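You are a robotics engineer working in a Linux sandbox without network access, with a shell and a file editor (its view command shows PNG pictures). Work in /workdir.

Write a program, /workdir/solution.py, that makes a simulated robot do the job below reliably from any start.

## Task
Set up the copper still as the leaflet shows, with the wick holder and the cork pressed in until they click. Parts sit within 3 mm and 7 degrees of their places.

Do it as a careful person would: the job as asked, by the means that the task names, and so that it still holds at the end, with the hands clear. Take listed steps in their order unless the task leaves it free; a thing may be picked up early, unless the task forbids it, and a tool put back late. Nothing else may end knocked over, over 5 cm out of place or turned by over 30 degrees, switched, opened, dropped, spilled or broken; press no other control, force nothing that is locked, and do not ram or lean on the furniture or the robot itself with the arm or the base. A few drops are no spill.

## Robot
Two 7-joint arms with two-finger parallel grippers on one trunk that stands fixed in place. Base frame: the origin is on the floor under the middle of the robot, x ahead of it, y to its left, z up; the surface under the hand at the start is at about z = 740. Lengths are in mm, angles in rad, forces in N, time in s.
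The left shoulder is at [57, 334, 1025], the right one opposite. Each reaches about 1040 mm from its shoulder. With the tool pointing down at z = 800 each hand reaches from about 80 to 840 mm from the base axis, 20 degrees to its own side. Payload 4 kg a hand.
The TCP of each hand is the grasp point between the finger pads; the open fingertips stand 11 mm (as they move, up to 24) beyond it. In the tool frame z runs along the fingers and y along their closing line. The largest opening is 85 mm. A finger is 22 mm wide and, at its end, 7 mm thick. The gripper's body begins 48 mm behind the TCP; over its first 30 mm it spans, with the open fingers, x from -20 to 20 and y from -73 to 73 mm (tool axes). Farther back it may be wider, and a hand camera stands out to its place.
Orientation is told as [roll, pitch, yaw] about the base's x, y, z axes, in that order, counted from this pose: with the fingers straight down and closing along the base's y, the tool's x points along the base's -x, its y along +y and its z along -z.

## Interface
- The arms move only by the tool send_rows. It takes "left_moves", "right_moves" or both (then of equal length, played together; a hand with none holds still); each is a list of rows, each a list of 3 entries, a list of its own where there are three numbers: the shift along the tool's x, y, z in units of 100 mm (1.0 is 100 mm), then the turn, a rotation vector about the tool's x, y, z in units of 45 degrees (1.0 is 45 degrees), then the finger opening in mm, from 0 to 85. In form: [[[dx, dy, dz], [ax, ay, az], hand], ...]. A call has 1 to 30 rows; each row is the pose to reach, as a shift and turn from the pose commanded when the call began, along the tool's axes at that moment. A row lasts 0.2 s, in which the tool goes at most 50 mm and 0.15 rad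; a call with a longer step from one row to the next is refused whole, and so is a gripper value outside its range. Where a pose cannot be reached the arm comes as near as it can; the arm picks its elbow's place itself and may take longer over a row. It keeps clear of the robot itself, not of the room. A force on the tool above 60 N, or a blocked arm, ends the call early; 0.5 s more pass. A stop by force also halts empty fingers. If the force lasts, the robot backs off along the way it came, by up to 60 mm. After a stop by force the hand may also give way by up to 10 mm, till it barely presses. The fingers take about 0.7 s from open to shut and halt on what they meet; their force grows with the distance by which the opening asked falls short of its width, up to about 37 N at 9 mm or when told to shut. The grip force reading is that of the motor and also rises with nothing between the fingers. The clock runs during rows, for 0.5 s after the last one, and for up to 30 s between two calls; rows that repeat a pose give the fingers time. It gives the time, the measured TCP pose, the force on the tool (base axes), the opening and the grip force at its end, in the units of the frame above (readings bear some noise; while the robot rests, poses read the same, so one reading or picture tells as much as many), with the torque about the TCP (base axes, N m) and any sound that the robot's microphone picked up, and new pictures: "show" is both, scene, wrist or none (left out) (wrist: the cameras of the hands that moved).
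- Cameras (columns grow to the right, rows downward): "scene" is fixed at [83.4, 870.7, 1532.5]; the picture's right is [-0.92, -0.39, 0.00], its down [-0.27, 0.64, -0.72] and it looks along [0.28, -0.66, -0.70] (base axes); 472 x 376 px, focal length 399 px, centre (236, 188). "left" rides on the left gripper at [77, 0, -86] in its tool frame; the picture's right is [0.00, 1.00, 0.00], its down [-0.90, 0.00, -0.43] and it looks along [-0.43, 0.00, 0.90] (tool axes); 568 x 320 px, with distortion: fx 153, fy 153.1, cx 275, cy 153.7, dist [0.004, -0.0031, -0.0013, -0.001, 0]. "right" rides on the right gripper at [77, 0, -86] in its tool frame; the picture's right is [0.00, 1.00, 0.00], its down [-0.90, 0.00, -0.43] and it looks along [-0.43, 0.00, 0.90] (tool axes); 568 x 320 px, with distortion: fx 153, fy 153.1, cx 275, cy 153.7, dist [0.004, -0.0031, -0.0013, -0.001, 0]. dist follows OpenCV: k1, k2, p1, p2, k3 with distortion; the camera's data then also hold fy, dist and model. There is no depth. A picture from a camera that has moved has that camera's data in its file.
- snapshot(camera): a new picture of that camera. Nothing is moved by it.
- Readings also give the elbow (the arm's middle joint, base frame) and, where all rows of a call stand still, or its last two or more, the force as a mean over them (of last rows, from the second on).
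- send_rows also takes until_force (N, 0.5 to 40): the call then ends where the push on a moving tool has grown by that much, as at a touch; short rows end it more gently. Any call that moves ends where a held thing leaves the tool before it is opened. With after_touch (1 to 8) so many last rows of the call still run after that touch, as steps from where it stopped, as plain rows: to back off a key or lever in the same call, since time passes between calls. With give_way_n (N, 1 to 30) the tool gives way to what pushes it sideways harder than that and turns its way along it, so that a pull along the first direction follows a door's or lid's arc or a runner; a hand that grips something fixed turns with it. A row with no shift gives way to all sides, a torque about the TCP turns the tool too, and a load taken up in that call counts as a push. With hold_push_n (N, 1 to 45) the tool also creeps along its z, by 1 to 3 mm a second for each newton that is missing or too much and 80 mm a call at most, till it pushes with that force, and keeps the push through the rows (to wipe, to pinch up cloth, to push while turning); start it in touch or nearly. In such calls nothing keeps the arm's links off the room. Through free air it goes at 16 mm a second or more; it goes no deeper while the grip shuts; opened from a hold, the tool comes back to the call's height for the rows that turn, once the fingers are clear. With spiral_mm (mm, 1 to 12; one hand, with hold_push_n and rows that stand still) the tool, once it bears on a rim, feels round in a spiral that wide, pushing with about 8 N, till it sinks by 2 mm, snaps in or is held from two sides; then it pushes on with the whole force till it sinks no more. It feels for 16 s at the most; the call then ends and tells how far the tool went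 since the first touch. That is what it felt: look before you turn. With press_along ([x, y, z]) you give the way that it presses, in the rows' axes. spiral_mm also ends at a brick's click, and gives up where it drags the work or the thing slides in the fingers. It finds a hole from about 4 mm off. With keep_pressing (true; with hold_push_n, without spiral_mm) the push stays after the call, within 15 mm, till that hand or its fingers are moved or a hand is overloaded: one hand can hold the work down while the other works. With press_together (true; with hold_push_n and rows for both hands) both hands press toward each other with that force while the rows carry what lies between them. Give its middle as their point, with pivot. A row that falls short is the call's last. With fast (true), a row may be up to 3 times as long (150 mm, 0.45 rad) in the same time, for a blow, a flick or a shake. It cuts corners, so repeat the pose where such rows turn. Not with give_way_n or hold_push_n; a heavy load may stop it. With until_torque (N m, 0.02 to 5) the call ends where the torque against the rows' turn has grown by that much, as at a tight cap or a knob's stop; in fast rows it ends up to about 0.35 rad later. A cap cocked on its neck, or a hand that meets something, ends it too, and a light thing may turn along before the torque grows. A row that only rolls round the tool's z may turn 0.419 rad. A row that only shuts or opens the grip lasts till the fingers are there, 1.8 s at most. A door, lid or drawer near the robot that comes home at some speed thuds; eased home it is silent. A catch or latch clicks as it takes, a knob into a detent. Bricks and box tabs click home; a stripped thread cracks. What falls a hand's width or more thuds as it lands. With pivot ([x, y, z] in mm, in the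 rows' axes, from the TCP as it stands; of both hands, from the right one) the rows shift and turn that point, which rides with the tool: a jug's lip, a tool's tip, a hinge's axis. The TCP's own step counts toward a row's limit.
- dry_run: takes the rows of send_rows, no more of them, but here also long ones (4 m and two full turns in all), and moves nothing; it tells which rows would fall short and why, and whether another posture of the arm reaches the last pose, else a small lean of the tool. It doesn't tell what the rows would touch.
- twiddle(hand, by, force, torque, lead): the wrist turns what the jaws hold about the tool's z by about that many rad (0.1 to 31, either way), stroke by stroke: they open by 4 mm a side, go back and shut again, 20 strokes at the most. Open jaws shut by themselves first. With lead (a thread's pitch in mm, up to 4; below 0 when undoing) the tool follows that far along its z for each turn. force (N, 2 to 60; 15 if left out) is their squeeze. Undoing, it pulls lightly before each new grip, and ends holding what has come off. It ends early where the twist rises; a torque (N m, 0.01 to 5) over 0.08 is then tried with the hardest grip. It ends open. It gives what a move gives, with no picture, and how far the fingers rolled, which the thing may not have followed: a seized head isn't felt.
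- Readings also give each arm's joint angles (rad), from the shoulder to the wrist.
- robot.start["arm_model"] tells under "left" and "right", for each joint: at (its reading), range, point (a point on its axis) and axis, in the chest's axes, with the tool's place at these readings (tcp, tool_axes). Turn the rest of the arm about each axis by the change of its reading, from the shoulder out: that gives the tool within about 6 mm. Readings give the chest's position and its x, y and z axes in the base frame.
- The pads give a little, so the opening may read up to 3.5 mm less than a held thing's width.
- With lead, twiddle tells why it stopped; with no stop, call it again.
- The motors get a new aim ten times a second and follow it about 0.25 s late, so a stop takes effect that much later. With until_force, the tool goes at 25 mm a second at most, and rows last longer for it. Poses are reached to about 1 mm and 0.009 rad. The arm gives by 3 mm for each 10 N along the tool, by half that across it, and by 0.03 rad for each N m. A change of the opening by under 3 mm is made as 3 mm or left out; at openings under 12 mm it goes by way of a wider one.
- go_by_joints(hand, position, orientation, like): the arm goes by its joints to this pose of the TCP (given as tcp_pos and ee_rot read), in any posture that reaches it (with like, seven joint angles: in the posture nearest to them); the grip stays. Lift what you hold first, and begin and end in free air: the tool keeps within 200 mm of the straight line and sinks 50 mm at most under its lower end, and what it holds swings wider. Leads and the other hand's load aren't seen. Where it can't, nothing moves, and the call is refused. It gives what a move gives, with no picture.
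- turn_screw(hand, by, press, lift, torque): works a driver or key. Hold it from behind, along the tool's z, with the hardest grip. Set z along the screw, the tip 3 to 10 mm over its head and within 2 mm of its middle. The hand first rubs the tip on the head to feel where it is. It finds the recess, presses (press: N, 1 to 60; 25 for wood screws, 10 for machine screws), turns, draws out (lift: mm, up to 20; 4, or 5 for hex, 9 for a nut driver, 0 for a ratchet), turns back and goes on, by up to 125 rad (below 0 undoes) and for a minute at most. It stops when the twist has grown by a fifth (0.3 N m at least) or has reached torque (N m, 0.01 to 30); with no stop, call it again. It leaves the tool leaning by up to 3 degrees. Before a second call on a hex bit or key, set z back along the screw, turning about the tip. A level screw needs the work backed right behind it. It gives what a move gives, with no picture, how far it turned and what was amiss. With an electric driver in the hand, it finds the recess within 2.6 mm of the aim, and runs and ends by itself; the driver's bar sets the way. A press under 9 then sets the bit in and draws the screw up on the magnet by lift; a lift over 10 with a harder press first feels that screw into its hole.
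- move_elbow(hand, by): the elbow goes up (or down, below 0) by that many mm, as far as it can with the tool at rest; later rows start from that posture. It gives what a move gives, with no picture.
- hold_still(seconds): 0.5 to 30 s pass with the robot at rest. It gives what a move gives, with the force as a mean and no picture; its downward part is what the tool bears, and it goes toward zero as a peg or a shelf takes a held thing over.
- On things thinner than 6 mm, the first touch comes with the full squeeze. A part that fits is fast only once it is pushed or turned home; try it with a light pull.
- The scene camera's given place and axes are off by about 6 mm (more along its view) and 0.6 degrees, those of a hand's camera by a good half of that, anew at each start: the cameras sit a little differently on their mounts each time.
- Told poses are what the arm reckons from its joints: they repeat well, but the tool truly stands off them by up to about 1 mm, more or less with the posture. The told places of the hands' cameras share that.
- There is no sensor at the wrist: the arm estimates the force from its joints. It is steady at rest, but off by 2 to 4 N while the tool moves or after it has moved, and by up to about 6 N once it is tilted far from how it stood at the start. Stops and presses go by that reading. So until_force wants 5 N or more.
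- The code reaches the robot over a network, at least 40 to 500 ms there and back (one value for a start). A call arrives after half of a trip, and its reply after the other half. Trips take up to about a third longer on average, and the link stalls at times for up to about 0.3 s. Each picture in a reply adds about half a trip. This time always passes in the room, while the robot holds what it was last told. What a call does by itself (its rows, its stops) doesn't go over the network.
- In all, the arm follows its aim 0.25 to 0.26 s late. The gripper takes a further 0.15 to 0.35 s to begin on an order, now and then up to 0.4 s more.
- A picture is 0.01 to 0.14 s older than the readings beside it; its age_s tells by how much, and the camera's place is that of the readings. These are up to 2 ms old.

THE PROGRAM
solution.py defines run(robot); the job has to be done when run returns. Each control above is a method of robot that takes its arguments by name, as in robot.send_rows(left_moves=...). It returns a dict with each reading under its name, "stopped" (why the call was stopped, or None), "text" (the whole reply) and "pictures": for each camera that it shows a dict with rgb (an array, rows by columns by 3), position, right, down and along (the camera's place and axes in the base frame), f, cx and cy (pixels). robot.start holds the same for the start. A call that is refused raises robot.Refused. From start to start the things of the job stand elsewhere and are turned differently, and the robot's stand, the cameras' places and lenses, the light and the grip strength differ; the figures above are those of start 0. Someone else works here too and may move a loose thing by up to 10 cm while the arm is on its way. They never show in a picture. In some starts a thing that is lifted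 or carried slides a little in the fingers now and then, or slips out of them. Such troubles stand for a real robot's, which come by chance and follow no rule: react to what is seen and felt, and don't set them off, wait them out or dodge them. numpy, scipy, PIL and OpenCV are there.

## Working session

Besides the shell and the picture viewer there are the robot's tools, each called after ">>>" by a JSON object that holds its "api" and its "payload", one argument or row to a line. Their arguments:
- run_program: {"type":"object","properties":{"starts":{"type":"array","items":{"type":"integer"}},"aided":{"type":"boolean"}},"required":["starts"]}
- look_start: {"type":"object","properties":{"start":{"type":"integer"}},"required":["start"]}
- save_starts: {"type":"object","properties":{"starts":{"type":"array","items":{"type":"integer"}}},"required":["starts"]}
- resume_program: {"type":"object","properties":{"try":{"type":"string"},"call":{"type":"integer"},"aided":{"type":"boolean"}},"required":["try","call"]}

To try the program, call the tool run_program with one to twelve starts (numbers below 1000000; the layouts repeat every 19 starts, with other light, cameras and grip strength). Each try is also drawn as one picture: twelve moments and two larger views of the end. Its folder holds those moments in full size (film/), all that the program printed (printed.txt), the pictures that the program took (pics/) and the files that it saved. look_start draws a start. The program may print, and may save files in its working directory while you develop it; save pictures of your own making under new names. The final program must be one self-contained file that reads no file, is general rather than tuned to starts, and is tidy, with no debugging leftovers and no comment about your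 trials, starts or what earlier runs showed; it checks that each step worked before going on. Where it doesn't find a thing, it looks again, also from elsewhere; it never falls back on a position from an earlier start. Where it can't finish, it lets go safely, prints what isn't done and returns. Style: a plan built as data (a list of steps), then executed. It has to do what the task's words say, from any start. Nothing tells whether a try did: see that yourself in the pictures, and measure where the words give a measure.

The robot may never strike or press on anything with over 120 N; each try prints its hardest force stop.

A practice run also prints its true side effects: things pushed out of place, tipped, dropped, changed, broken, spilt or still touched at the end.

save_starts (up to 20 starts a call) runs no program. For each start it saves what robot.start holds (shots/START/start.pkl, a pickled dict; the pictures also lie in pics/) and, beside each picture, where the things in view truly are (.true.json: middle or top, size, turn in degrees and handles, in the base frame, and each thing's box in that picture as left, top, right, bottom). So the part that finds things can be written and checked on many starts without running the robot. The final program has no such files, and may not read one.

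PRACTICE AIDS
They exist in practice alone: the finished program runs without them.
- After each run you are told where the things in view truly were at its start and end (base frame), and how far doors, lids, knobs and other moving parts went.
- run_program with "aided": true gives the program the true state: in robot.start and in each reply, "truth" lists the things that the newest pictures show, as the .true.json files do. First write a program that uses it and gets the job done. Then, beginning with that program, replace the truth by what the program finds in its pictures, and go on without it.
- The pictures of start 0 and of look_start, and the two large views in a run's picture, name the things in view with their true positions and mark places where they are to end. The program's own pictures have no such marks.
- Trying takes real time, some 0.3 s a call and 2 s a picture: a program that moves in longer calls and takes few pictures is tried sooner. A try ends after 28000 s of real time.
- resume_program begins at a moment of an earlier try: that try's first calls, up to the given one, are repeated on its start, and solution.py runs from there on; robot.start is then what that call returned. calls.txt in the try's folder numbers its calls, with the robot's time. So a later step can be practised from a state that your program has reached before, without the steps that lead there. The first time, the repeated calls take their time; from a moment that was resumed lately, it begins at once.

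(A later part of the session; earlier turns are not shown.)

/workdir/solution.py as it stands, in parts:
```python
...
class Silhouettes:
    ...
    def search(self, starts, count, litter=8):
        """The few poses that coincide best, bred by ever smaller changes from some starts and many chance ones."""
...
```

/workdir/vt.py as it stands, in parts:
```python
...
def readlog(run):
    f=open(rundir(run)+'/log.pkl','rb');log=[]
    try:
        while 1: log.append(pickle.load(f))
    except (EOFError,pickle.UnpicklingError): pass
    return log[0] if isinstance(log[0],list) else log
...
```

>>> {"api": "run_program", "payload": {
  "starts": [399,400,401,402,404,405,406,407,408,409]
}}

```text
start 399: the program ran to its end; ended at 1536 s after 685 calls; force stops 0; side effects: none; picture: runs/025_start399/film.png
truly, at the start (base frame, mm): still board middle [531.0, 117.0, 756.0], turned 97.0 degrees; spirit lamp middle [465.0, 602.0, 753.0], turned 108.0 degrees; iron leg middle [274.0, 251.0, 786.0], turned -90.0 degrees; iron leg middle [274.0, 204.0, 786.0], turned -90.0 degrees; iron leg middle [275.0, 157.0, 786.0], turned -90.0 degrees; trivet ring middle [605.0, 539.0, 746.0], turned -30.0 degrees; copper boiler middle [491.0, 336.0, 774.0], turned 95.0 degrees; sieve plate middle [300.0, 329.0, 748.0], turned 86.0 degrees; copper column middle [383.0, 351.0, 768.0], turned 27.0 degrees; lavender basket middle [434.0, 524.0, 763.0], turned 78.0 degrees; onion dome middle [296.0, 514.0, 770.0], turned -18.0 degrees; blue flask middle [217.0, 224.0, 765.0], turned -180.0 degrees; small funnel middle [389.0, -20.0, 756.0], turned 124.0 degrees; cooler tripod middle [440.0, -145.0, 786.0], turned -6.0 degrees; cooler can middle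 [479.0, -246.0, 787.0], turned -6.0 degrees; cooling coil middle [262.0, -265.0, 761.0], turned 99.0 degrees
truly, at the end (base frame, mm): still board middle [531.0, 117.0, 756.0], turned 97.0 degrees; spirit lamp middle [538.0, 56.0, 771.0], turned 48.0 degrees; iron leg middle [487.0, 49.0, 792.0], turned -120.0 degrees; iron leg middle [570.0, 14.0, 792.0], turned -130.0 degrees; trivet ring middle [542.0, 63.0, 818.0], turned -23.0 degrees; copper boiler middle [539.0, 55.0, 850.0], turned 65.0 degrees; copper column middle [538.0, 55.0, 903.0], turned 6.0 degrees; onion dome middle [538.0, 55.0, 951.0], turned -87.0 degrees; blue flask middle [522.0, 189.0, 783.0], turned 171.0 degrees; cooler tripod middle [526.0, 195.0, 804.0], turned -23.0 degrees; cooler can middle [522.0, 189.0, 889.0], turned 24.0 degrees; cooler lid middle [522.0, 189.0, 939.0], turned -105.0 degrees; swan neck pipe middle [530.0, 121.0, 978.0], turned 97.0 degrees; thermometer middle [538.0, 54.0, 1014.0], turned -10.0 degrees
79 END survey cpu 50 
Fitting the wick holder: the basket got out of place.
The still is set up.
685 END fitted 20 cpu 179 t 1535.3

start 400: the program ran to its end; ended at 1335 s after 733 calls; force stops 0; side effects: none; picture: runs/025_start400/film.png
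truly, at the start (base frame, mm): still board middle [500.0, 20.0, 756.0], turned -90.0 degrees; spirit lamp middle [658.0, 111.0, 753.0], turned 66.0 degrees; iron leg middle [359.0, 153.0, 786.0], turned -90.0 degrees; iron leg middle [358.0, 106.0, 786.0], turned -90.0 degrees; iron leg middle [358.0, 59.0, 786.0], turned -90.0 degrees; trivet ring middle [493.0, 398.0, 746.0], turned 95.0 degrees; copper boiler middle [567.0, 227.0, 774.0], turned 93.0 degrees; sieve plate middle [481.0, 536.0, 748.0], turned 122.0 degrees; copper column middle [357.0, 504.0, 768.0], turned -104.0 degrees; lavender basket middle [319.0, 338.0, 763.0], turned -12.0 degrees; onion dome middle [355.0, 234.0, 770.0], turned -71.0 degrees; blue flask middle [267.0, -104.0, 765.0], turned -19.0 degrees; small funnel middle [369.0, -192.0, 756.0], turned 66.0 degrees; cooler tripod middle [509.0, -484.0, 786.0], turned 175.0 degrees; cooler can middle [796.0, -301.0, 787.0], turned -162.0 degrees; cooling coil middle [675.0, -11.0, 761.0], turned 146.0 degrees
truly, at the end (base frame, mm): still board middle [500.0, 20.0, 756.0], turned -90.0 degrees; spirit lamp middle [499.0, 82.0, 771.0], turned 65.0 degrees; iron leg middle [474.0, 127.0, 792.0], turned -100.0 degrees; trivet ring middle [496.0, 74.0, 818.0], turned 150.0 degrees; copper boiler middle [500.0, 82.0, 850.0], turned 72.0 degrees; copper column middle [500.0, 82.0, 903.0], turned -124.0 degrees; onion dome middle [499.0, 82.0, 951.0], turned -91.0 degrees; blue flask middle [500.0, -53.0, 783.0], turned 1.0 degrees; cooler tripod middle [496.0, -59.0, 804.0], turned 150.0 degrees; cooler can middle [500.0, -52.0, 889.0], turned -132.0 degrees; cooling coil middle [500.0, -52.0, 895.0], turned -137.0 degrees; cooler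 lid middle [499.0, -52.0, 939.0], turned 173.0 degrees; swan neck pipe middle [500.0, 16.0, 978.0], turned -90.0 degrees; thermometer middle [500.0, 82.0, 1014.0], turned -6.0 degrees
77 END survey cpu 38 
425 slip 0.07 [ 0.0  0.0 -4.0] 0.0
Fitting the sieve: the sieve slipped out of the fingers.
506 slip 0.14 [22.3  0.0  2.3] -12.0
Fitting the coil: the coil has swung in the fingers.
538 slip 0.3 [ 5.0  0.0 -0.0] 0.0
The still is set up.
733 END fitted 20 cpu 205 t 1335.2

start 401: the program ran to its end; ended at 1239 s after 694 calls; force stops 0; side effects: none; picture: runs/025_start401/film.png
truly, at the start (base frame, mm): still board middle [533.0, 38.0, 756.0], turned -92.0 degrees; spirit lamp middle [345.0, 409.0, 753.0], turned -180.0 degrees; iron leg middle [370.0, 158.0, 786.0], turned -87.0 degrees; iron leg middle [372.0, 111.0, 786.0], turned -87.0 degrees; iron leg middle [375.0, 64.0, 786.0], turned -87.0 degrees; trivet ring middle [754.0, 404.0, 746.0], turned 161.0 degrees; copper boiler middle [638.0, 248.0, 774.0], turned -92.0 degrees; sieve plate middle [354.0, 253.0, 748.0], turned 168.0 degrees; copper column middle [601.0, 371.0, 768.0], turned -137.0 degrees; lavender basket middle [437.0, 480.0, 763.0], turned 98.0 degrees; onion dome middle [461.0, 276.0, 770.0], turned 5.0 degrees; blue flask middle [445.0, -173.0, 765.0], turned 87.0 degrees; small funnel middle [475.0, -456.0, 756.0], turned 4.0 degrees; cooler tripod middle [531.0, -185.0, 786.0], turned -56.0 degrees; cooler can middle [515.0, -343.0, 787.0], turned -52.0 degrees; cooling coil middle [541.0, -393.0, 760.0], turned -20.0 degrees
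truly, at the end (base frame, mm): still board middle [533.0, 38.0, 756.0], turned -92.0 degrees; trivet ring middle [532.0, 109.0, 818.0], turned 28.0 degrees; copper boiler middle [536.0, 102.0, 850.0], turned -110.0 degrees; copper column middle [536.0, 102.0, 903.0], turned -167.0 degrees; lavender basket middle [536.0, 103.0, 916.0], turned -3.0 degrees; onion dome middle [535.0, 102.0, 951.0], turned -15.0 degrees; blue flask middle [531.0, -33.0, 783.0], turned 87.0 degrees; cooler tripod middle [538.0, -34.0, 804.0], turned -92.0 degrees; cooler can middle [531.0, -33.0, 889.0], turned -25.0 degrees; cooling coil middle [531.0, -32.0, 895.0], turned -14.0 degrees; cooler lid middle [531.0, -32.0, 939.0], turned -171.0 degrees; swan neck pipe middle [533.0, 36.0, 978.0], turned -92.0 degrees; thermometer middle [535.0, 102.0, 1014.0], turned 126.0 degrees; bored cork middle [535.0, 102.0, 1009.0], turned 88.0 degrees
77 END survey cpu 41 
Fitting the coil: the coil slipped out of the fingers.
The still is set up.
694 END fitted 20 cpu 171 t 1238.8

start 402: the program ran to its end; ended at 1262 s after 718 calls; force stops 0; side effects: none; picture: runs/025_start402/film.png
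truly, at the start (base frame, mm): still board middle [544.0, 61.0, 756.0], turned -92.0 degrees; spirit lamp middle [337.0, 46.0, 753.0], turned -24.0 degrees; iron leg middle [399.0, 211.0, 786.0], turned -90.0 degrees; iron leg middle [399.0, 164.0, 786.0], turned -90.0 degrees; iron leg middle [399.0, 117.0, 786.0], turned -90.0 degrees; trivet ring middle [668.0, 514.0, 746.0], turned -89.0 degrees; copper boiler middle [534.0, 319.0, 774.0], turned -173.0 degrees; sieve plate middle [416.0, 516.0, 748.0], turned -47.0 degrees; copper column middle [521.0, 576.0, 768.0], turned -34.0 degrees; lavender basket middle [447.0, 433.0, 763.0], turned 73.0 degrees; onion dome middle [662.0, 259.0, 770.0], turned 81.0 degrees; blue flask middle [346.0, -88.0, 765.0], turned 176.0 degrees; small funnel middle [521.0, -295.0, 756.0], turned -177.0 degrees; cooler tripod middle [802.0, -252.0, 786.0], turned -82.0 degrees; cooler can middle [549.0, -222.0, 787.0], turned -173.0 degrees; cooling coil middle [612.0, -382.0, 761.0], turned 88.0 degrees
truly, at the end (base frame, mm): still board middle [545.0, 61.0, 756.0], turned -92.0 degrees; spirit lamp middle [547.0, 123.0, 771.0], turned -35.0 degrees; iron leg middle [599.0, 121.0, 792.0], turned -120.0 degrees; iron leg middle [522.0, 168.0, 792.0], turned -100.0 degrees; iron leg middle [519.0, 79.0, 792.0], turned -100.0 degrees; trivet ring middle [555.0, 122.0, 818.0], turned -92.0 degrees; copper boiler middle [546.0, 123.0, 850.0], turned 169.0 degrees; copper column middle [547.0, 123.0, 903.0], turned -79.0 degrees; onion dome middle [546.0, 123.0, 951.0], turned 70.0 degrees; blue flask middle [542.0, -11.0, 783.0], turned 166.0 degrees; small funnel middle [541.0, -10.0, 812.0], turned 177.0 degrees; cooler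 tripod middle [549.0, -11.0, 804.0], turned -92.0 degrees; cooler can middle [542.0, -11.0, 889.0], turned -153.0 degrees; cooler lid middle [542.0, -11.0, 939.0], turned -29.0 degrees; swan neck pipe middle [545.0, 57.0, 978.0], turned -92.0 degrees; thermometer middle [547.0, 123.0, 1014.0], turned -44.0 degrees
77 END survey cpu 46 
Fitting the trivet: the trivet slipped out of the fingers.
405 slip 0.35 [ -0.0   0.0 -13.0] 0.0
Fitting the boiler: the boiler slipped out of the fingers.
594 slip 0.05 [-0.0  0.0 -5.0] 0.0
705 slip 0.02 [ 0.0  0.0 -4.0] 0.0
The still is set up.
718 END fitted 20 cpu 192 t 1262.1

start 404: the program ran to its end; ended at 1423 s after 691 calls; force stops 0; side effects: none; picture: runs/025_start404/film.png
truly, at the start (base frame, mm): still board middle [604.0, -42.0, 756.0], turned 64.0 degrees; spirit lamp middle [404.0, 198.0, 753.0], turned -29.0 degrees; iron leg middle [381.0, 129.0, 786.0], turned -87.0 degrees; iron leg middle [383.0, 82.0, 786.0], turned -87.0 degrees; iron leg middle [386.0, 35.0, 786.0], turned -87.0 degrees; trivet ring middle [681.0, 331.0, 746.0], turned 4.0 degrees; copper boiler middle [646.0, 179.0, 774.0], turned -87.0 degrees; sieve plate middle [363.0, 411.0, 748.0], turned -163.0 degrees; copper column middle [622.0, 440.0, 768.0], turned -3.0 degrees; lavender basket middle [539.0, 198.0, 763.0], turned -12.0 degrees; onion dome middle [467.0, 306.0, 770.0], turned 141.0 degrees; blue flask middle [369.0, -235.0, 765.0], turned -147.0 degrees; small funnel middle [497.0, -288.0, 756.0], turned 142.0 degrees; cooler tripod middle [367.0, -322.0, 786.0], turned -2.0 degrees; cooler can middle [472.0, -368.0, 787.0], turned 156.0 degrees; cooling coil middle [724.0, -464.0, 761.0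], turned 111.0 degrees
truly, at the end (base frame, mm): still board middle [604.0, -42.0, 756.0], turned 64.0 degrees; iron leg middle [530.0, -75.0, 792.0], turned -120.0 degrees; trivet ring middle [585.0, -93.0, 818.0], turned -56.0 degrees; copper boiler middle [577.0, -98.0, 850.0], turned -117.0 degrees; copper column middle [576.0, -98.0, 903.0], turned -103.0 degrees; lavender basket middle [578.0, -98.0, 916.0], turned 18.0 degrees; onion dome middle [575.0, -98.0, 951.0], turned -169.0 degrees; blue flask middle [636.0, 23.0, 783.0], turned -117.0 degrees; cooler tripod middle [629.0, 25.0, 804.0], turned 64.0 degrees; cooler can middle [636.0, 21.0, 889.0], turned -94.0 degrees; cooling coil middle [636.0, 21.0, 895.0], turned -166.0 degrees; cooler lid middle [635.0, 21.0, 939.0], turned 116.0 degrees; swan neck pipe middle [605.0, -39.0, 978.0], turned 63.0 degrees; thermometer middle [576.0, -98.0, 1014.0], turned 118.0 degrees; bored cork middle [575.0, -98.0, 1009.0], turned 93.0 degrees
76 END survey cpu 50 
397 slip 0.01 [  0.0   0.0 -13.0] 0.0
Fitting the sieve: the sieve slipped out of the fingers.
The still is set up.
691 END fitted 20 cpu 163 t 1422.6

start 405: the program ran to its end; ended at 1246 s after 717 calls; force stops 0; side effects: none; picture: runs/025_start405/film.png
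truly, at the start (base frame, mm): still board middle [524.0, 35.0, 756.0], turned -92.0 degrees; spirit lamp middle [479.0, 480.0, 753.0], turned -22.0 degrees; iron leg middle [417.0, 159.0, 786.0], turned -91.0 degrees; iron leg middle [416.0, 112.0, 786.0], turned -91.0 degrees; iron leg middle [416.0, 65.0, 786.0], turned -91.0 degrees; trivet ring middle [665.0, 468.0, 746.0], turned 175.0 degrees; copper boiler middle [627.0, 261.0, 774.0], turned -88.0 degrees; sieve plate middle [336.0, 151.0, 748.0], turned -115.0 degrees; copper column middle [346.0, 18.0, 768.0], turned -81.0 degrees; lavender basket middle [753.0, 283.0, 763.0], turned 70.0 degrees; onion dome middle [507.0, 284.0, 770.0], turned -47.0 degrees; blue flask middle [500.0, -440.0, 765.0], turned -164.0 degrees; small funnel middle [337.0, -69.0, 756.0], turned -172.0 degrees; cooler tripod middle [383.0, -313.0, 786.0], turned -106.0 degrees; cooler can middle [670.0, 4.0, 787.0], turned 97.0 degrees; cooling coil middle [336.0, -431.0, 761.0], turned -71.0 degrees
truly, at the end (base frame, mm): still board middle [524.0, 35.0, 756.0], turned -92.0 degrees; spirit lamp middle [526.0, 97.0, 771.0], turned -75.0 degrees; iron leg middle [578.0, 96.0, 792.0], turned -101.0 degrees; iron leg middle [501.0, 143.0, 792.0], turned -91.0 degrees; iron leg middle [498.0, 53.0, 792.0], turned -101.0 degrees; trivet ring middle [521.0, 90.0, 818.0], turned 149.0 degrees; copper boiler middle [526.0, 98.0, 850.0], turned -108.0 degrees; copper column middle [525.0, 97.0, 903.0], turned -91.0 degrees; onion dome middle [525.0, 96.0, 951.0], turned -68.0 degrees; blue flask middle [522.0, -36.0, 783.0], turned -154.0 degrees; small funnel middle [522.0, -37.0, 812.0], turned -151.0 degrees; cooler tripod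 middle [529.0, -37.0, 804.0], turned -91.0 degrees; cooler can middle [522.0, -37.0, 889.0], turned 96.0 degrees; cooling coil middle [521.0, -38.0, 895.0], turned 7.0 degrees; cooler lid middle [521.0, -37.0, 939.0], turned 43.0 degrees; swan neck pipe middle [523.0, 30.0, 978.0], turned -92.0 degrees
77 END survey cpu 42 {'can'}
Fitting the lamp: the lamp does not go in.
116 slip 0.12 [ 0.0 -0.0 -7.0] 0.0
594 slip 0.39 [-0.0  0.0 -8.0] 0.0
The still is set up.
717 END fitted 20 cpu 180 t 1246.0

start 406: the program ran to its end; ended at 1501 s after 724 calls; force stops 0; side effects: none; picture: runs/025_start406/film.png
truly, at the start (base frame, mm): still board middle [518.0, 4.0, 756.0], turned -96.0 degrees; spirit lamp middle [345.0, 227.0, 753.0], turned 120.0 degrees; iron leg middle [394.0, 154.0, 786.0], turned -96.0 degrees; iron leg middle [389.0, 108.0, 786.0], turned -96.0 degrees; iron leg middle [384.0, 61.0, 786.0], turned -96.0 degrees; trivet ring middle [488.0, 474.0, 746.0], turned -85.0 degrees; copper boiler middle [612.0, 247.0, 774.0], turned -84.0 degrees; sieve plate middle [323.0, 342.0, 748.0], turned -136.0 degrees; copper column middle [435.0, 336.0, 768.0], turned -87.0 degrees; lavender basket middle [365.0, 450.0, 763.0], turned -130.0 degrees; onion dome middle [451.0, 251.0, 770.0], turned -84.0 degrees; blue flask middle [452.0, -350.0, 765.0], turned -165.0 degrees; small funnel middle [293.0, -160.0, 756.0], turned -64.0 degrees; cooler tripod middle [489.0, -205.0, 786.0], turned 131.0 degrees; cooler can middle [725.0, -262.0, 787.0], turned 153.0 degrees; cooling coil middle [284.0, -362.0, 761.0], turned 149.0 degrees
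truly, at the end (base frame, mm): still board middle [518.0, 4.0, 756.0], turned -96.0 degrees; trivet ring middle [534.0, 65.0, 818.0], turned -96.0 degrees; onion dome middle [524.0, 66.0, 951.0], turned -103.0 degrees; cooler tripod middle [506.0, -73.0, 804.0], turned 144.0 degrees; cooler can middle [510.0, -68.0, 889.0], turned 173.0 degrees; cooler lid middle [510.0, -68.0, 939.0], turned 179.0 degrees; swan neck pipe middle [517.0, 0.0, 978.0], turned -96.0 degrees; thermometer middle [525.0, 67.0, 1014.0], turned -46.0 degrees
82 END survey cpu 41 
Fitting the flask: the cork got out of place.
172 slip 0.12 [1.3 4.8 0.0] 0.0
Fitting the boiler: the boiler slipped out of the fingers.
487 slip 0.03 [  0.0  -0.0 -11.0] 0.0
The still is set up.
724 END fitted 20 cpu 184 t 1500.9

start 407: the program ran to its end; ended at 1617 s after 752 calls; force stops 0; side effects: none; picture: runs/025_start407/film.png
truly, at the start (base frame, mm): still board middle [638.0, 78.0, 756.0], turned -99.0 degrees; spirit lamp middle [789.0, 115.0, 753.0], turned 154.0 degrees; iron leg middle [513.0, 212.0, 786.0], turned -92.0 degrees; iron leg middle [511.0, 166.0, 786.0], turned -92.0 degrees; iron leg middle [510.0, 119.0, 786.0], turned -92.0 degrees; trivet ring middle [838.0, 501.0, 746.0], turned 83.0 degrees; copper boiler middle [730.0, 337.0, 774.0], turned 169.0 degrees; sieve plate middle [512.0, 416.0, 748.0], turned -61.0 degrees; copper column middle [606.0, 417.0, 768.0], turned -54.0 degrees; lavender basket middle [549.0, 582.0, 763.0], turned -116.0 degrees; onion dome middle [589.0, 282.0, 770.0], turned -103.0 degrees; blue flask middle [547.0, -156.0, 765.0], turned 52.0 degrees; small funnel middle [427.0, -55.0, 756.0], turned 23.0 degrees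; cooler tripod middle [634.0, -129.0, 786.0], turned -70.0 degrees; cooler can middle [650.0, -252.0, 787.0], turned -78.0 degrees; cooling coil middle [539.0, -282.0, 761.0], turned -142.0 degrees
truly, at the end (base frame, mm): still board middle [636.0, 79.0, 756.0], turned -99.0 degrees; spirit lamp middle [645.0, 140.0, 771.0], turned -174.0 degrees; iron leg middle [627.0, 189.0, 792.0], turned -30.0 degrees; iron leg middle [613.0, 99.0, 792.0], turned -71.0 degrees; trivet ring middle [643.0, 148.0, 818.0], turned 21.0 degrees; copper boiler middle [646.0, 141.0, 850.0], turned 149.0 degrees; copper column middle [646.0, 140.0, 903.0], turned -84.0 degrees; onion dome middle [647.0, 140.0, 951.0], turned -117.0 degrees; blue flask middle [626.0, 7.0, 783.0], turned 59.0 degrees; cooler tripod middle [632.0, 7.0, 804.0], turned -98.0 degrees; cooler can middle [625.0, 8.0, 889.0], turned -78.0 degrees; cooler lid middle [625.0, 8.0, 939.0], turned 33.0 degrees; swan neck pipe middle [636.0, 75.0, 978.0], turned -99.0 degrees; thermometer middle [646.0, 140.0, 1014.0], turned -10.0 degrees
77 END survey cpu 56 
329 slip 0.09 [ 0.0  0.0 -6.0] 0.0
469 slip 0.37 [22.3  0.0  2.3] -12.0
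Fitting the coil: the coil has swung in the fingers.
Fitting the coil: the coil slipped out of the fingers.
The still is set up.
752 END fitted 20 cpu 207 t 1616.8

start 408: the program ran to its end; ended at 1288 s after 653 calls; force stops 0; side effects: none; picture: runs/025_start408/film.png
truly, at the start (base frame, mm): still board middle [580.0, 16.0, 756.0], turned -86.0 degrees; spirit lamp middle [331.0, 101.0, 753.0], turned -126.0 degrees; iron leg middle [399.0, 161.0, 786.0], turned -90.0 degrees; iron leg middle [399.0, 114.0, 786.0], turned -90.0 degrees; iron leg middle [399.0, 67.0, 786.0], turned -90.0 degrees; trivet ring middle [683.0, 453.0, 746.0], turned -56.0 degrees; copper boiler middle [618.0, 254.0, 774.0], turned 96.0 degrees; sieve plate middle [333.0, 179.0, 748.0], turned -17.0 degrees; copper column middle [368.0, 373.0, 768.0], turned 84.0 degrees; lavender basket middle [535.0, 425.0, 763.0], turned -168.0 degrees; onion dome middle [394.0, 278.0, 770.0], turned -2.0 degrees; blue flask middle [502.0, -328.0, 765.0], turned -111.0 degrees; small funnel middle [322.0, -5.0, 756.0], turned 47.0 degrees; cooler tripod middle [352.0, -309.0, 786.0], turned 25.0 degrees; cooler can middle [365.0, -494.0, 787.0], turned -92.0 degrees; cooling coil middle [484.0, -217.0, 761.0], turned 75.0 degrees
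truly, at the end (base frame, mm): still board middle [581.0, 16.0, 756.0], turned -86.0 degrees; iron leg middle [547.0, 121.0, 792.0], turned -110.0 degrees; iron leg middle [553.0, 31.0, 792.0], turned -80.0 degrees; trivet ring middle [585.0, 78.0, 818.0], turned -86.0 degrees; copper boiler middle [576.0, 78.0, 850.0], turned 76.0 degrees; copper column middle [575.0, 78.0, 903.0], turned 54.0 degrees; lavender basket middle [577.0, 79.0, 916.0], turned 102.0 degrees; onion dome middle [576.0, 78.0, 951.0], turned -21.0 degrees; blue flask middle [586.0, -56.0, 783.0], turned -112.0 degrees; cooler tripod middle [581.0, -50.0, 804.0], turned 34.0 degrees; cooler can middle [584.0, -56.0, 889.0], turned 159.0 degrees; cooling coil middle [584.0, -55.0, 895.0], turned 61.0 degrees; cooler lid middle [585.0, -56.0, 939.0], turned -91.0 degrees; swan neck pipe middle [580.0, 13.0, 978.0], turned -86.0 degrees; thermometer middle [575.0, 79.0, 1014.0], turned -142.0 degrees; bored cork middle [576.0, 79.0, 1009.0], turned 25.0 degrees
77 END survey cpu 41 
Fitting the wick holder: the wick holder does not go in.
The still is set up.
653 END fitted 20 cpu 146 t 1288.4

start 409: the program ran to its end; ended at 1506 s after 762 calls; force stops 0; side effects: none; picture: runs/025_start409/film.png
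truly, at the start (base frame, mm): still board middle [650.0, -80.0, 756.0], turned -90.0 degrees; spirit lamp middle [492.0, 143.0, 753.0], turned -107.0 degrees; iron leg middle [499.0, 61.0, 786.0], turned -90.0 degrees; iron leg middle [499.0, 14.0, 786.0], turned -90.0 degrees; iron leg middle [499.0, -33.0, 786.0], turned -90.0 degrees; trivet ring middle [672.0, 241.0, 746.0], turned -168.0 degrees; copper boiler middle [834.0, 234.0, 774.0], turned -143.0 degrees; sieve plate middle [601.0, 128.0, 748.0], turned -108.0 degrees; copper column middle [489.0, 410.0, 768.0], turned 9.0 degrees; lavender basket middle [540.0, 270.0, 763.0], turned 91.0 degrees; onion dome middle [446.0, 270.0, 770.0], turned -101.0 degrees; blue flask middle [547.0, -308.0, 765.0], turned 5.0 degrees; small funnel middle [456.0, 53.0, 756.0], turned 72.0 degrees; cooler tripod middle [437.0, -381.0, 786.0], turned 149.0 degrees; cooler can middle [646.0, -359.0, 787.0], turned -94.0 degrees; cooling coil middle [624.0, -569.0, 761.0], turned -15.0 degrees
truly, at the end (base frame, mm): still board middle [650.0, -80.0, 756.0], turned -90.0 degrees; trivet ring middle [658.0, -18.0, 818.0], turned -90.0 degrees; copper boiler middle [649.0, -18.0, 850.0], turned -163.0 degrees; copper column middle [649.0, -19.0, 903.0], turned -121.0 degrees; onion dome middle [649.0, -19.0, 951.0], turned 100.0 degrees; blue flask middle [649.0, -153.0, 783.0], turned 26.0 degrees; cooler tripod middle [646.0, -158.0, 804.0], turned 150.0 degrees; cooler can middle [650.0, -152.0, 889.0], turned -74.0 degrees; cooling coil middle [649.0, -153.0, 895.0], turned 1.0 degrees; cooler lid middle [649.0, -153.0, 939.0], turned -85.0 degrees; swan neck pipe middle [649.0, -85.0, 978.0], turned -90.0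 degrees; thermometer middle [649.0, -19.0, 1014.0], turned -62.0 degrees
76 END survey cpu 48 
Fitting the wick holder: the wick holder got out of place.
519 slip 0.28 [20.4  0.0  1.9] -11.0
Fitting the coil: the coil has swung in the fingers.
748 slip 0.08 [-0.0  0.0 -6.0] 0.0
The still is set up.
762 END fitted 20 cpu 214 t 1505.5
```

```bash
cd /workdir; ls runs/025_start405 runs/025_start405/film; grep -h -B14 -A12 "does not go in" runs/025_start405/notes.txt | cut -c1-170; echo; grep -h -B12 -A22 "does not go in" runs/025_start408/notes.txt | cut -c1-170
```

```text
runs/025_start405:
calls.txt
film
film.png
log.pkl
notes.txt
pics
printed.txt
solution.py

runs/025_start405/film:
00_0s.png
01_44s.png
02_80s.png
03_118s.png
04_224s.png
05_315s.png
06_400s.png
07_555s.png
08_763s.png
09_944s.png
10_1110s.png
11_1246s.png
93 examine can 0.7 [696.8  48.3 787.0] moved [ 0.3 -0.6  0.0] tilt [0.0 0.0 0.0]
95 sight board 0.76 [ 0.7 -0.4  0.2] 0.1
99 sight lamp 0.67 [0.4 0.7 0.0] 0.0
99 plan  left [2.1 0.1 0.0] tilts [0.0 0.0] w 20.4 35.4 35.4
101 hover 0.66 [0.1 0.4 0.0]
103 grip [ 0.4  0.4 -0.4] [ 0.4  0.4 -0.2] gap -0.7 [-1.3  1.5 -0.1]
103 gripped
105 hold  gap -0.7
107 hold  gap -1.2
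107 aside [-0.0 -1.2  0.0] [0.0 0.0 0.0]
109 insert err [0.5 1.1] left 4.3 [-0.8  2.3 -0.2] [-8.0  4.0 -7.0] True
110 push [0.6 0.9 2.7] [-1.9  5.7  8.4] 2 []
111 wiggle [0.7 0.9 2.7] [-2.9  5.4  6.0] 5 []
112 spiral [-2.4  2.6  2.6] [ 8.4 -2.2  7.3] 17 ['the left tool went since the first touch: [-3.3, 1.9, -0.2]']
112 TROUBLE the lamp does not go in
114 TROUBLE put back 
116 slip 0.12 [ 0.0 -0.0 -7.0] 0.0
116 hold slid gap -1.2
118 hold  gap -1.2
118 aside [ 0.0  0.6 -0.0] [0.0 0.0 0.0]
120 insert err [2.4 0.4] left -2.1 [0.5 0.0 4.6] [ -5.0 -14.0   3.0] False
124 sight board 0.78 [-0.6  0.4  0.3] 0.1
128 sight lamp 0.63 [5.0 0.6 0.0] 0.0
128 plan  left [2.1 0.1 0.0] tilts [0.0 0.0] w 20.4 35.4 35.4
130 hover 0.66 [0.4 0.6 0.0]
132 grip [ 0.3 -0.1  0.5] [ 0.3 -0.1  0.2] gap -1.2 [ 1.1 -0.9  0.3]
132 gripped

160 sight wick holder 0.75 [0.1 0.0 0.0] 0.0
160 plan  left [2.1 0.2 0.3] tilts [0.0 0.0] w 18 33 33
162 hover 0.71 [0.5 0.1 0.0]
164 grip [-0.1 -0.1  0.1] [-0.0 -0.0  0.1] gap -0.5 [0.2 1.4 1.3]
164 gripped
166 hold  gap -0.5
168 hold  gap -0.5
168 aside [ 0.0  0.1 -0.0] [0.0 0.0 0.0]
170 insert err [ 0.1 -0.4] left 8.8 [-0.3  1.8  2.5] [-34.0  -2.0  25.0] True
171 push [ 0.3 -0.5  8.3] [-1.5  2.4  8.0] 3 []
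172 wiggle [ 0.7 -0.8  7.0] [-1.1  1.6  7.9] 6 []
173 spiral [ 0.8 -1.6  7.7] [-6.4  6.7  9.3] 17 ['the left tool went since the first touch: [0.1, -1.1, 0.7]']
173 TROUBLE the wick holder does not go in
175 TROUBLE put back 
177 hold  gap -0.5
177 aside [-0.0 -0.1  0.0] [0.0 0.0 0.0]
179 insert err [0.3 0.2] left 0.6 [ 0.6 -1.2  1.5] [17.0 21.0 30.0] True
185 sight board 0.72 [ 0.2 -0.1  0.1] -0.0
185 inspect 0.7 moved [-0.2 -0.1 -0.8] off [ 0.3 -0.0 -0.8] tilt 0.9
187 sight board 0.73 [ 0.0  0.2 -0.3] 0.0
187 sight lamp 0.71 [ 0.0 -0.2  0.0] 0.0
187 parent lamp [ 0.5 -0.3]
191 sight wick holder 0.76 [2.2 1.7 0.0] 0.0
191 plan  left [2.1 0.2 0.3] tilts [0.0 0.0] w 18 33 33
193 hover 0.69 [0.3 0.3 0.0]
195 grip [0.1 0.2 0.3] [-0.1  0.1  0.3] gap -0.5 [-0.1 -0.1  2.1]
195 gripped
197 hold  gap -0.5
199 hold  gap -0.5
199 aside [-0.0 -0.3  0.0] [0.0 0.0 0.0]
201 insert err [0.5 0.2] left 6.5 [0.4 0.7 2.0] [-15.0  14.0  19.0] True
202 push [0.5 0.2 5.9] [-1.8  1.9  8.8] 3 []
203 wiggle [ 0.5 -0.2  4.6] [-2.3  0.0  7.6] 6 []
204 bear 2.0 [-0.1  0.0  0.0] [-1.8 -0.8 10.2] 
205 bear 4.0 [-0.4  0.1 -0.2] [ 0.2 -1.2 11.1] 
```

View /workdir/runs/025_start402/film.png

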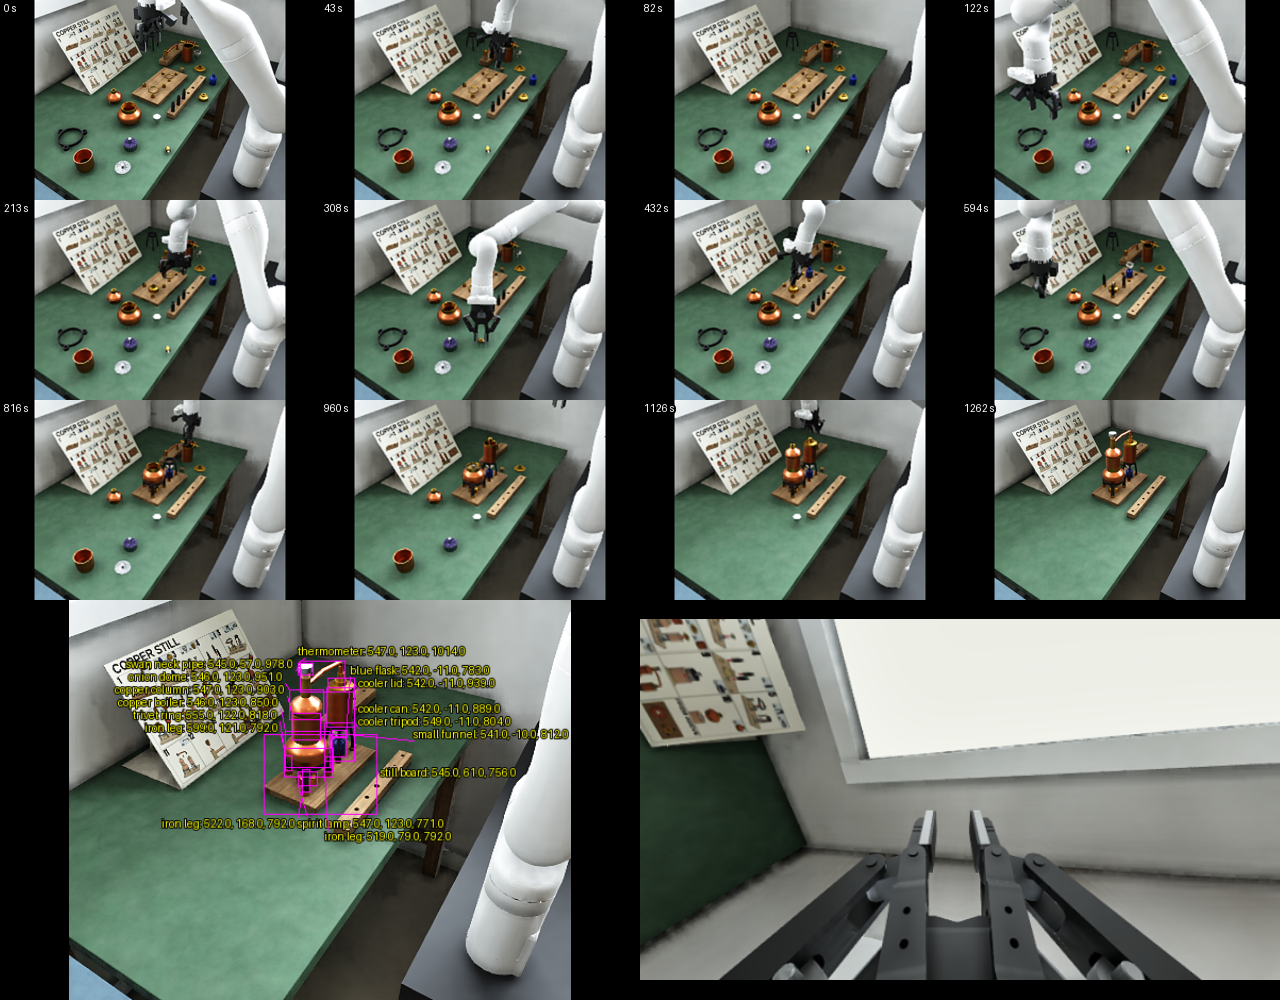

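```bash
cd /workdir && export OMP_NUM_THREADS=1; cat > t125.py <<'EOF'
from vt import *
for d in sorted(glob.glob('runs/025_start*')):
    log=readlog(d.split('/')[1]);step=None;out=[];fmax=0
    for name,k,r in log:
        if name=='note':
            if k['what']=='STEP': step=k['line'].split('STEP ')[1]
        else:
            if r.get('heard'): out.append(f"{step}:{r['heard']}")
            if 'left_force' in r: fmax=max(fmax,np.linalg.norm(r['left_force']),np.linalg.norm(r['right_force']))
    print(d[-3:],round(fmax),out)
EOF
python3 t125.py | cut -c1-260; head -30 runs/025_start402/calls.txt | cut -c1-200
cat > fin.py <<'EOF'
import glob,re,ast,sys,builtins
text=''.join(open(f).read() for f in sorted(glob.glob('/workdir/src/[0-9]*.py')))
text=''.join(l for l in text.splitlines(True) if not l.rstrip().endswith('# DEV'))
text=re.sub(r'\n{4,}','\n\n\n',text)
open(sys.argv[1] if len(sys.argv)>1 else '/workdir/solution.py','w').write(text)
tree=ast.parse(text)
lines=text.split('\n')
print(len(lines),'lines; long:',[(i+1,len(l)) for i,l in enumerate(lines) if len(l)>120])
words=re.findall(r'[A-Za-z_]\w*',text)
from collections import Counter
n=Counter(words)
defs=[x.name for x in ast.walk(tree) if isinstance(x,(ast.FunctionDef,ast.ClassDef))]
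defs+=[x.id for x in ast.walk(tree) if isinstance(x,ast.Name) and isinstance(x.ctx,ast.Store)]
defs+=[x.attr for x in ast.walk(tree) if isinstance(x,ast.Attribute) and isinstance(x.ctx,ast.Store)]
defs+=[a.asname or a.name for x in ast.walk(tree) if isinstance(x,(ast.Import,ast.ImportFrom)) for a in x.names]
print('used once:',sorted({d for d in defs if n[d]<2}))
import symtable
def walk(t):
    for s in t.get_symbols():
        if t.get_type()=='function' and s.is_local() and not s.is_referenced() and s.get_name() not in('_','self') and not any(s.get_name() in [q.get_name() for q in c.get_symbols()] for c in t.get_children()): print('unused local',t.get_name(),s.get_name())
        if s.is_global() and s.is_referenced() and s.get_name() not in top and not hasattr(builtins,s.get_name()): print('UNDEFINED',t.get_name(),s.get_name())
    for c in t.get_children(): walk(c)
st=symtable.symtable(text,'x','exec');top={s.get_name() for s in st.get_symbols() if s.is_assigned() or s.is_imported() or s.is_namespace()};walk(st)
print([l for l in lines if re.search(r'note\(|DEV|open\(|pickle|truth',l)])
EOF
python3 fin.py /tmp/final.py
```

```text
399 17 ['wick holder:snap', 'cork:snap']
400 17 ['wick holder:snap', 'cork:snap']
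401 17 ['wick holder:snap', 'cork:snap']
402 17 ['wick holder:snap', 'cork:snap']
404 18 ['wick holder:snap', 'sieve:thud', 'cork:snap']
405 19 ['wick holder:snap', 'cork:snap']
406 19 ['wick holder:snap', 'cork:snap']
407 19 ['wick holder:snap', 'cork:snap']
408 17 ['wick holder:snap', 'cork:snap']
409 18 ['wick holder:snap', 'cork:snap']
1 0.1 s snapshot
2 0.2 s snapshot
3 4.0 s go_by_joints
4 4.1 s snapshot
5 8.0 s go_by_joints
6 8.0 s snapshot
7 11.8 s go_by_joints
8 14.6 s send_rows
9 14.7 s snapshot
10 17.5 s send_rows
11 20.8 s go_by_joints
12 24.2 s go_by_joints
13 27.4 s send_rows
14 27.4 s snapshot
15 36.3 s send_rows
16 37.3 s send_rows
17 37.3 s snapshot
18 40.0 s send_rows
19 40.0 s snapshot
20 43.1 s send_rows
21 43.1 s snapshot
22 46.2 s send_rows
23 46.2 s snapshot
24 48.9 s send_rows
25 49.0 s snapshot
26 53.1 s send_rows
27 53.1 s snapshot
28 54.8 s send_rows
29 54.8 s snapshot
30 56.7 s send_rows
2657 lines; long: [(159, 122), (308, 124), (316, 143), (326, 124), (639, 124), (692, 124), (698, 125), (796, 123), (856, 123), (962, 121), (971, 125), (979, 125), (1308, 122), (1553, 126), (1575, 123), (1625, 121), (1636, 127), (1658, 122), (1705, 124), (1798, 124), (1899, 122), (1943, 123), (1951, 122), (2144, 127), (2165, 126), (2313, 127), (2381, 121), (2386, 130), (2407, 125), (2451, 121), (2514, 122), (2558, 128), (2654, 126)]
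used once: []
unused local skin step
unused local genexpr .0
unused local genexpr .0
unused local genexpr .0
unused local thirds radius
unused local thirds x
unused local thirds z
unused local pixel_rates normals
unused local pixel_rates here
unused local genexpr .0
unused local slip_of lever
unused local _level warp
unused local spots middles
unused local is_steady shape
unused local is_steady tilt
unused local __init__ topples
unused local racked gone
unused local bodies skip
unused local genexpr .0
unused local arc pace
unused local genexpr .0
unused local passable margin
unused local genexpr .0
unused local route top
unused local genexpr .0
unused local genexpr .0
unused local genexpr .0
unused local genexpr .0
unused local genexpr .0
unused local guesses_for name
unused local guesses_for shots
unused local guesses_for taken
unused local genexpr .0
unused local genexpr .0
unused local genexpr .0
unused local ranked leans
unused local genexpr .0
unused local genexpr .0
unused local genexpr .0
unused local genexpr .0
unused local genexpr .0
unused local genexpr .0
unused local genexpr .0
unused local genexpr .0
unused local others thing
unused local genexpr .0
unused local genexpr .0
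unused local find_board hand
unused local calibrate bearing
unused local genexpr .0
unused local examine bearing
unused local genexpr .0
unused local genexpr .0
unused local perched name
unused local perched things
unused local seek hand
unused local seek scatter
unused local genexpr .0
unused local spins_of level
unused local __init__ others
unused local strain lead
unused local strain spin
unused local genexpr .0
unused local genexpr .0
unused local genexpr .0
unused local genexpr .0
unused local genexpr .0
unused local locate hand
unused local locate facing
unused local locate top
unused local genexpr .0
unused local genexpr .0
unused local genexpr .0
[]
```

```bash
cd /workdir && grep -nE '^.{121,}$' src/*.py | grep -v "# DEV$"
```

```text
src/10_shape.py:72:            clouds.append(skin(block.low, block.high, max(step, np.linalg.norm(np.subtract(block.high, block.low)) / 55)))
src/20_models.py:66:    Lathe([(0, 0, BRASS), (3.5, 0, BRASS), (3.5, 22.5, BRASS), (10.5, 22.5, BRASS), (10.5, 25.5, BRASS), (0, 25.5, BRASS)]),
src/20_models.py:74:DOME = turned((0, 40, COPPER), (23.2, 12, COPPER), (23.2, 0, BRASS), (25.5, 0, BRASS), (25.5, 10, BRASS), (29, 10, COPPER), (33.1, 18, COPPER),
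src/20_models.py:84:    Lathe([(0, 0, BRASS), (4.2, 0, BRASS), (4.2, 9, BRASS), (8.5, 9, BRASS), (8.5, 18, BRASS), (0, 18, BRASS)], (67, 0, 0)))
src/40_find.py:90:        points = shot.eye + rays * np.where(solid, distance, np.linalg.norm(carry(place, shape.middle) - shot.eye))[:, None]
src/40_find.py:143:    rim = np.array([(0, y, 0) for y in range(-200, 201, 20)] + [(x, y, 0) for x in range(10, 101, 10) for y in (-210, 210)])
src/40_find.py:149:        points = pairs[:, None] @ Rotation.from_rotvec(-moves * UP).as_matrix() + (place[:3, 3] + moves * (1, 1, 0))[:, None]
src/40_find.py:248:                materials = materials * ((lands > table.min(0) + (-200, 9)) & (lands < table.max(0) - 9)).all(2)[..., None]
src/40_find.py:308:        main = materials == np.bincount(materials, shares * np.where(materials == HOLE, 0.05, materials != GREEN)).argmax()
src/45_kit.py:81:    "trivet": Kind(TRIVET, *[Grip(6.2, *map(tuple, carry(pose(yaw=yaw), [(0, -41.6, 0), (0, -41.6, 11.7)])), (0, 0, yaw))
src/45_kit.py:90:    "coil": Kind(COIL, round_grip(17.8, 93, 121, 20), round_grip(42, 48, 78, 18), round_grip(7, 0, 22, 16, 6), topples=True),
src/45_kit.py:98:                       *[Grip(10, (27, 0, 45.9), (49, 0, 44.1), tuple(turn_vector(turn([0, 0.083, 0]) @ turn([roll, 0, 0]))),
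src/60_hand.py:220:        swing = (there - here) @ (1, 0, -1, 0, 0, 0, 1) * self.chain.axes[0, 2]      # roughly the turn about the vertical
src/65_search.py:11:    """From a rough place of a part that rests, or else leans, to the true one; returns the quality (up to 1) and the pose."""
src/65_search.py:33:        ray = carry(found, shape.middle) - shots[0].eye      # a picture tells the way to a thing better than how far it is
src/65_search.py:83:        places += [place for score, place in evidence.matches(kind.shape, rest, kind.period_at(rest), 3) if score > 0.04]
src/65_search.py:94:    guesses = [(quality, Thing(name, kind.shape, place)) for quality, place in fits if quality > (FAINT if anyhow else LIKELY)]
src/65_search.py:116:            self.views.append((lens @ np.c_[np.eye(3), -shot.eye], np.float32(shares.reshape(-1, 2)), np.float32(depths)))
src/65_search.py:163:    resting = ranked([*places, *(place for rest in kind.rests for place in poses_at(kind, [rest], spot, shots, hiders, 2))])
src/70_survey.py:44:                shots.append(hand.look_at(np.r_[middle + (120, 130 * hand.side), TABLE + 60], 450, slant, -0.4 * hand.side))
src/70_survey.py:149:            if thing.name in room.missing and len(tried) < 3 * len(loose) and not any(overlap(thing, o) for o in settled):
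src/70_survey.py:195:        spots = [np.r_[spot[:2], top_at(spot, things)] for spot in carry(board.pose, [(BOILER_X, 0, 0), (COOLER_X, 0, 0)])]
src/70_survey.py:203:        lost = [(name, around, self.perched(name, around)) for name, around in room.missing.items() if around is not None]
src/75_grasp.py:169:            whim = hand.failures // 2 * (1 + np.sin(1e3 * family[0].cost * hand.failures))      # after failures, try otherwise
src/75_grasp.py:190:    low, high = np.sort(room.table, axis=0)[1:3] + np.outer((1, -1), (45, 70)) + np.outer((1, -1), (1, 1)) * thing.shape.reach
src/85_build.py:38:        place, support = max((fit(BOARD, board.pose, [shot], (slack, slack, 2, 0, 0, slack / 300), self.others(board), spreads)
src/85_build.py:109:        """One hand takes a part and holds it upright high above the table, where the other one has a good look at it."""
src/85_build.py:114:        shots = [hand.other.look_at(thing.middle, 150, slant, hand.side * yaw) for slant, yaw in ((0.7, 0.4), (0.7, 1.6), (0, 1))]
src/85_build.py:136:        offer = not direct and thing.shape is PIPE and 0.1 < tilt < 2.4 and plan_handover(self.hands, thing, here, there, 24)
src/85_build.py:184:        miss = np.r_[carry(seen, hold.pivot) - carry(planned, hold.pivot), turn_vector(seen[:3, :3] @ planned[:3, :3].T)]
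src/85_build.py:253:        self.let_go(hand, replace(berth, opening=85) if tilt_of(berth.place) > 0.1 and hand.has_room(tool, 85) else berth)
src/85_build.py:299:        for lean, yaw in itertools.product((0, 0.2, -0.2, 0.4, -0.4), np.array([0, 1, -1, 2, -2, 3, -3, 4, -4, 6]) * np.pi / 6):
src/85_build.py:398:        print(f"Given up, as {reason}. Not fitted:", ", ".join(step.part for step in PLAN if step.part not in builder.fitted))
```

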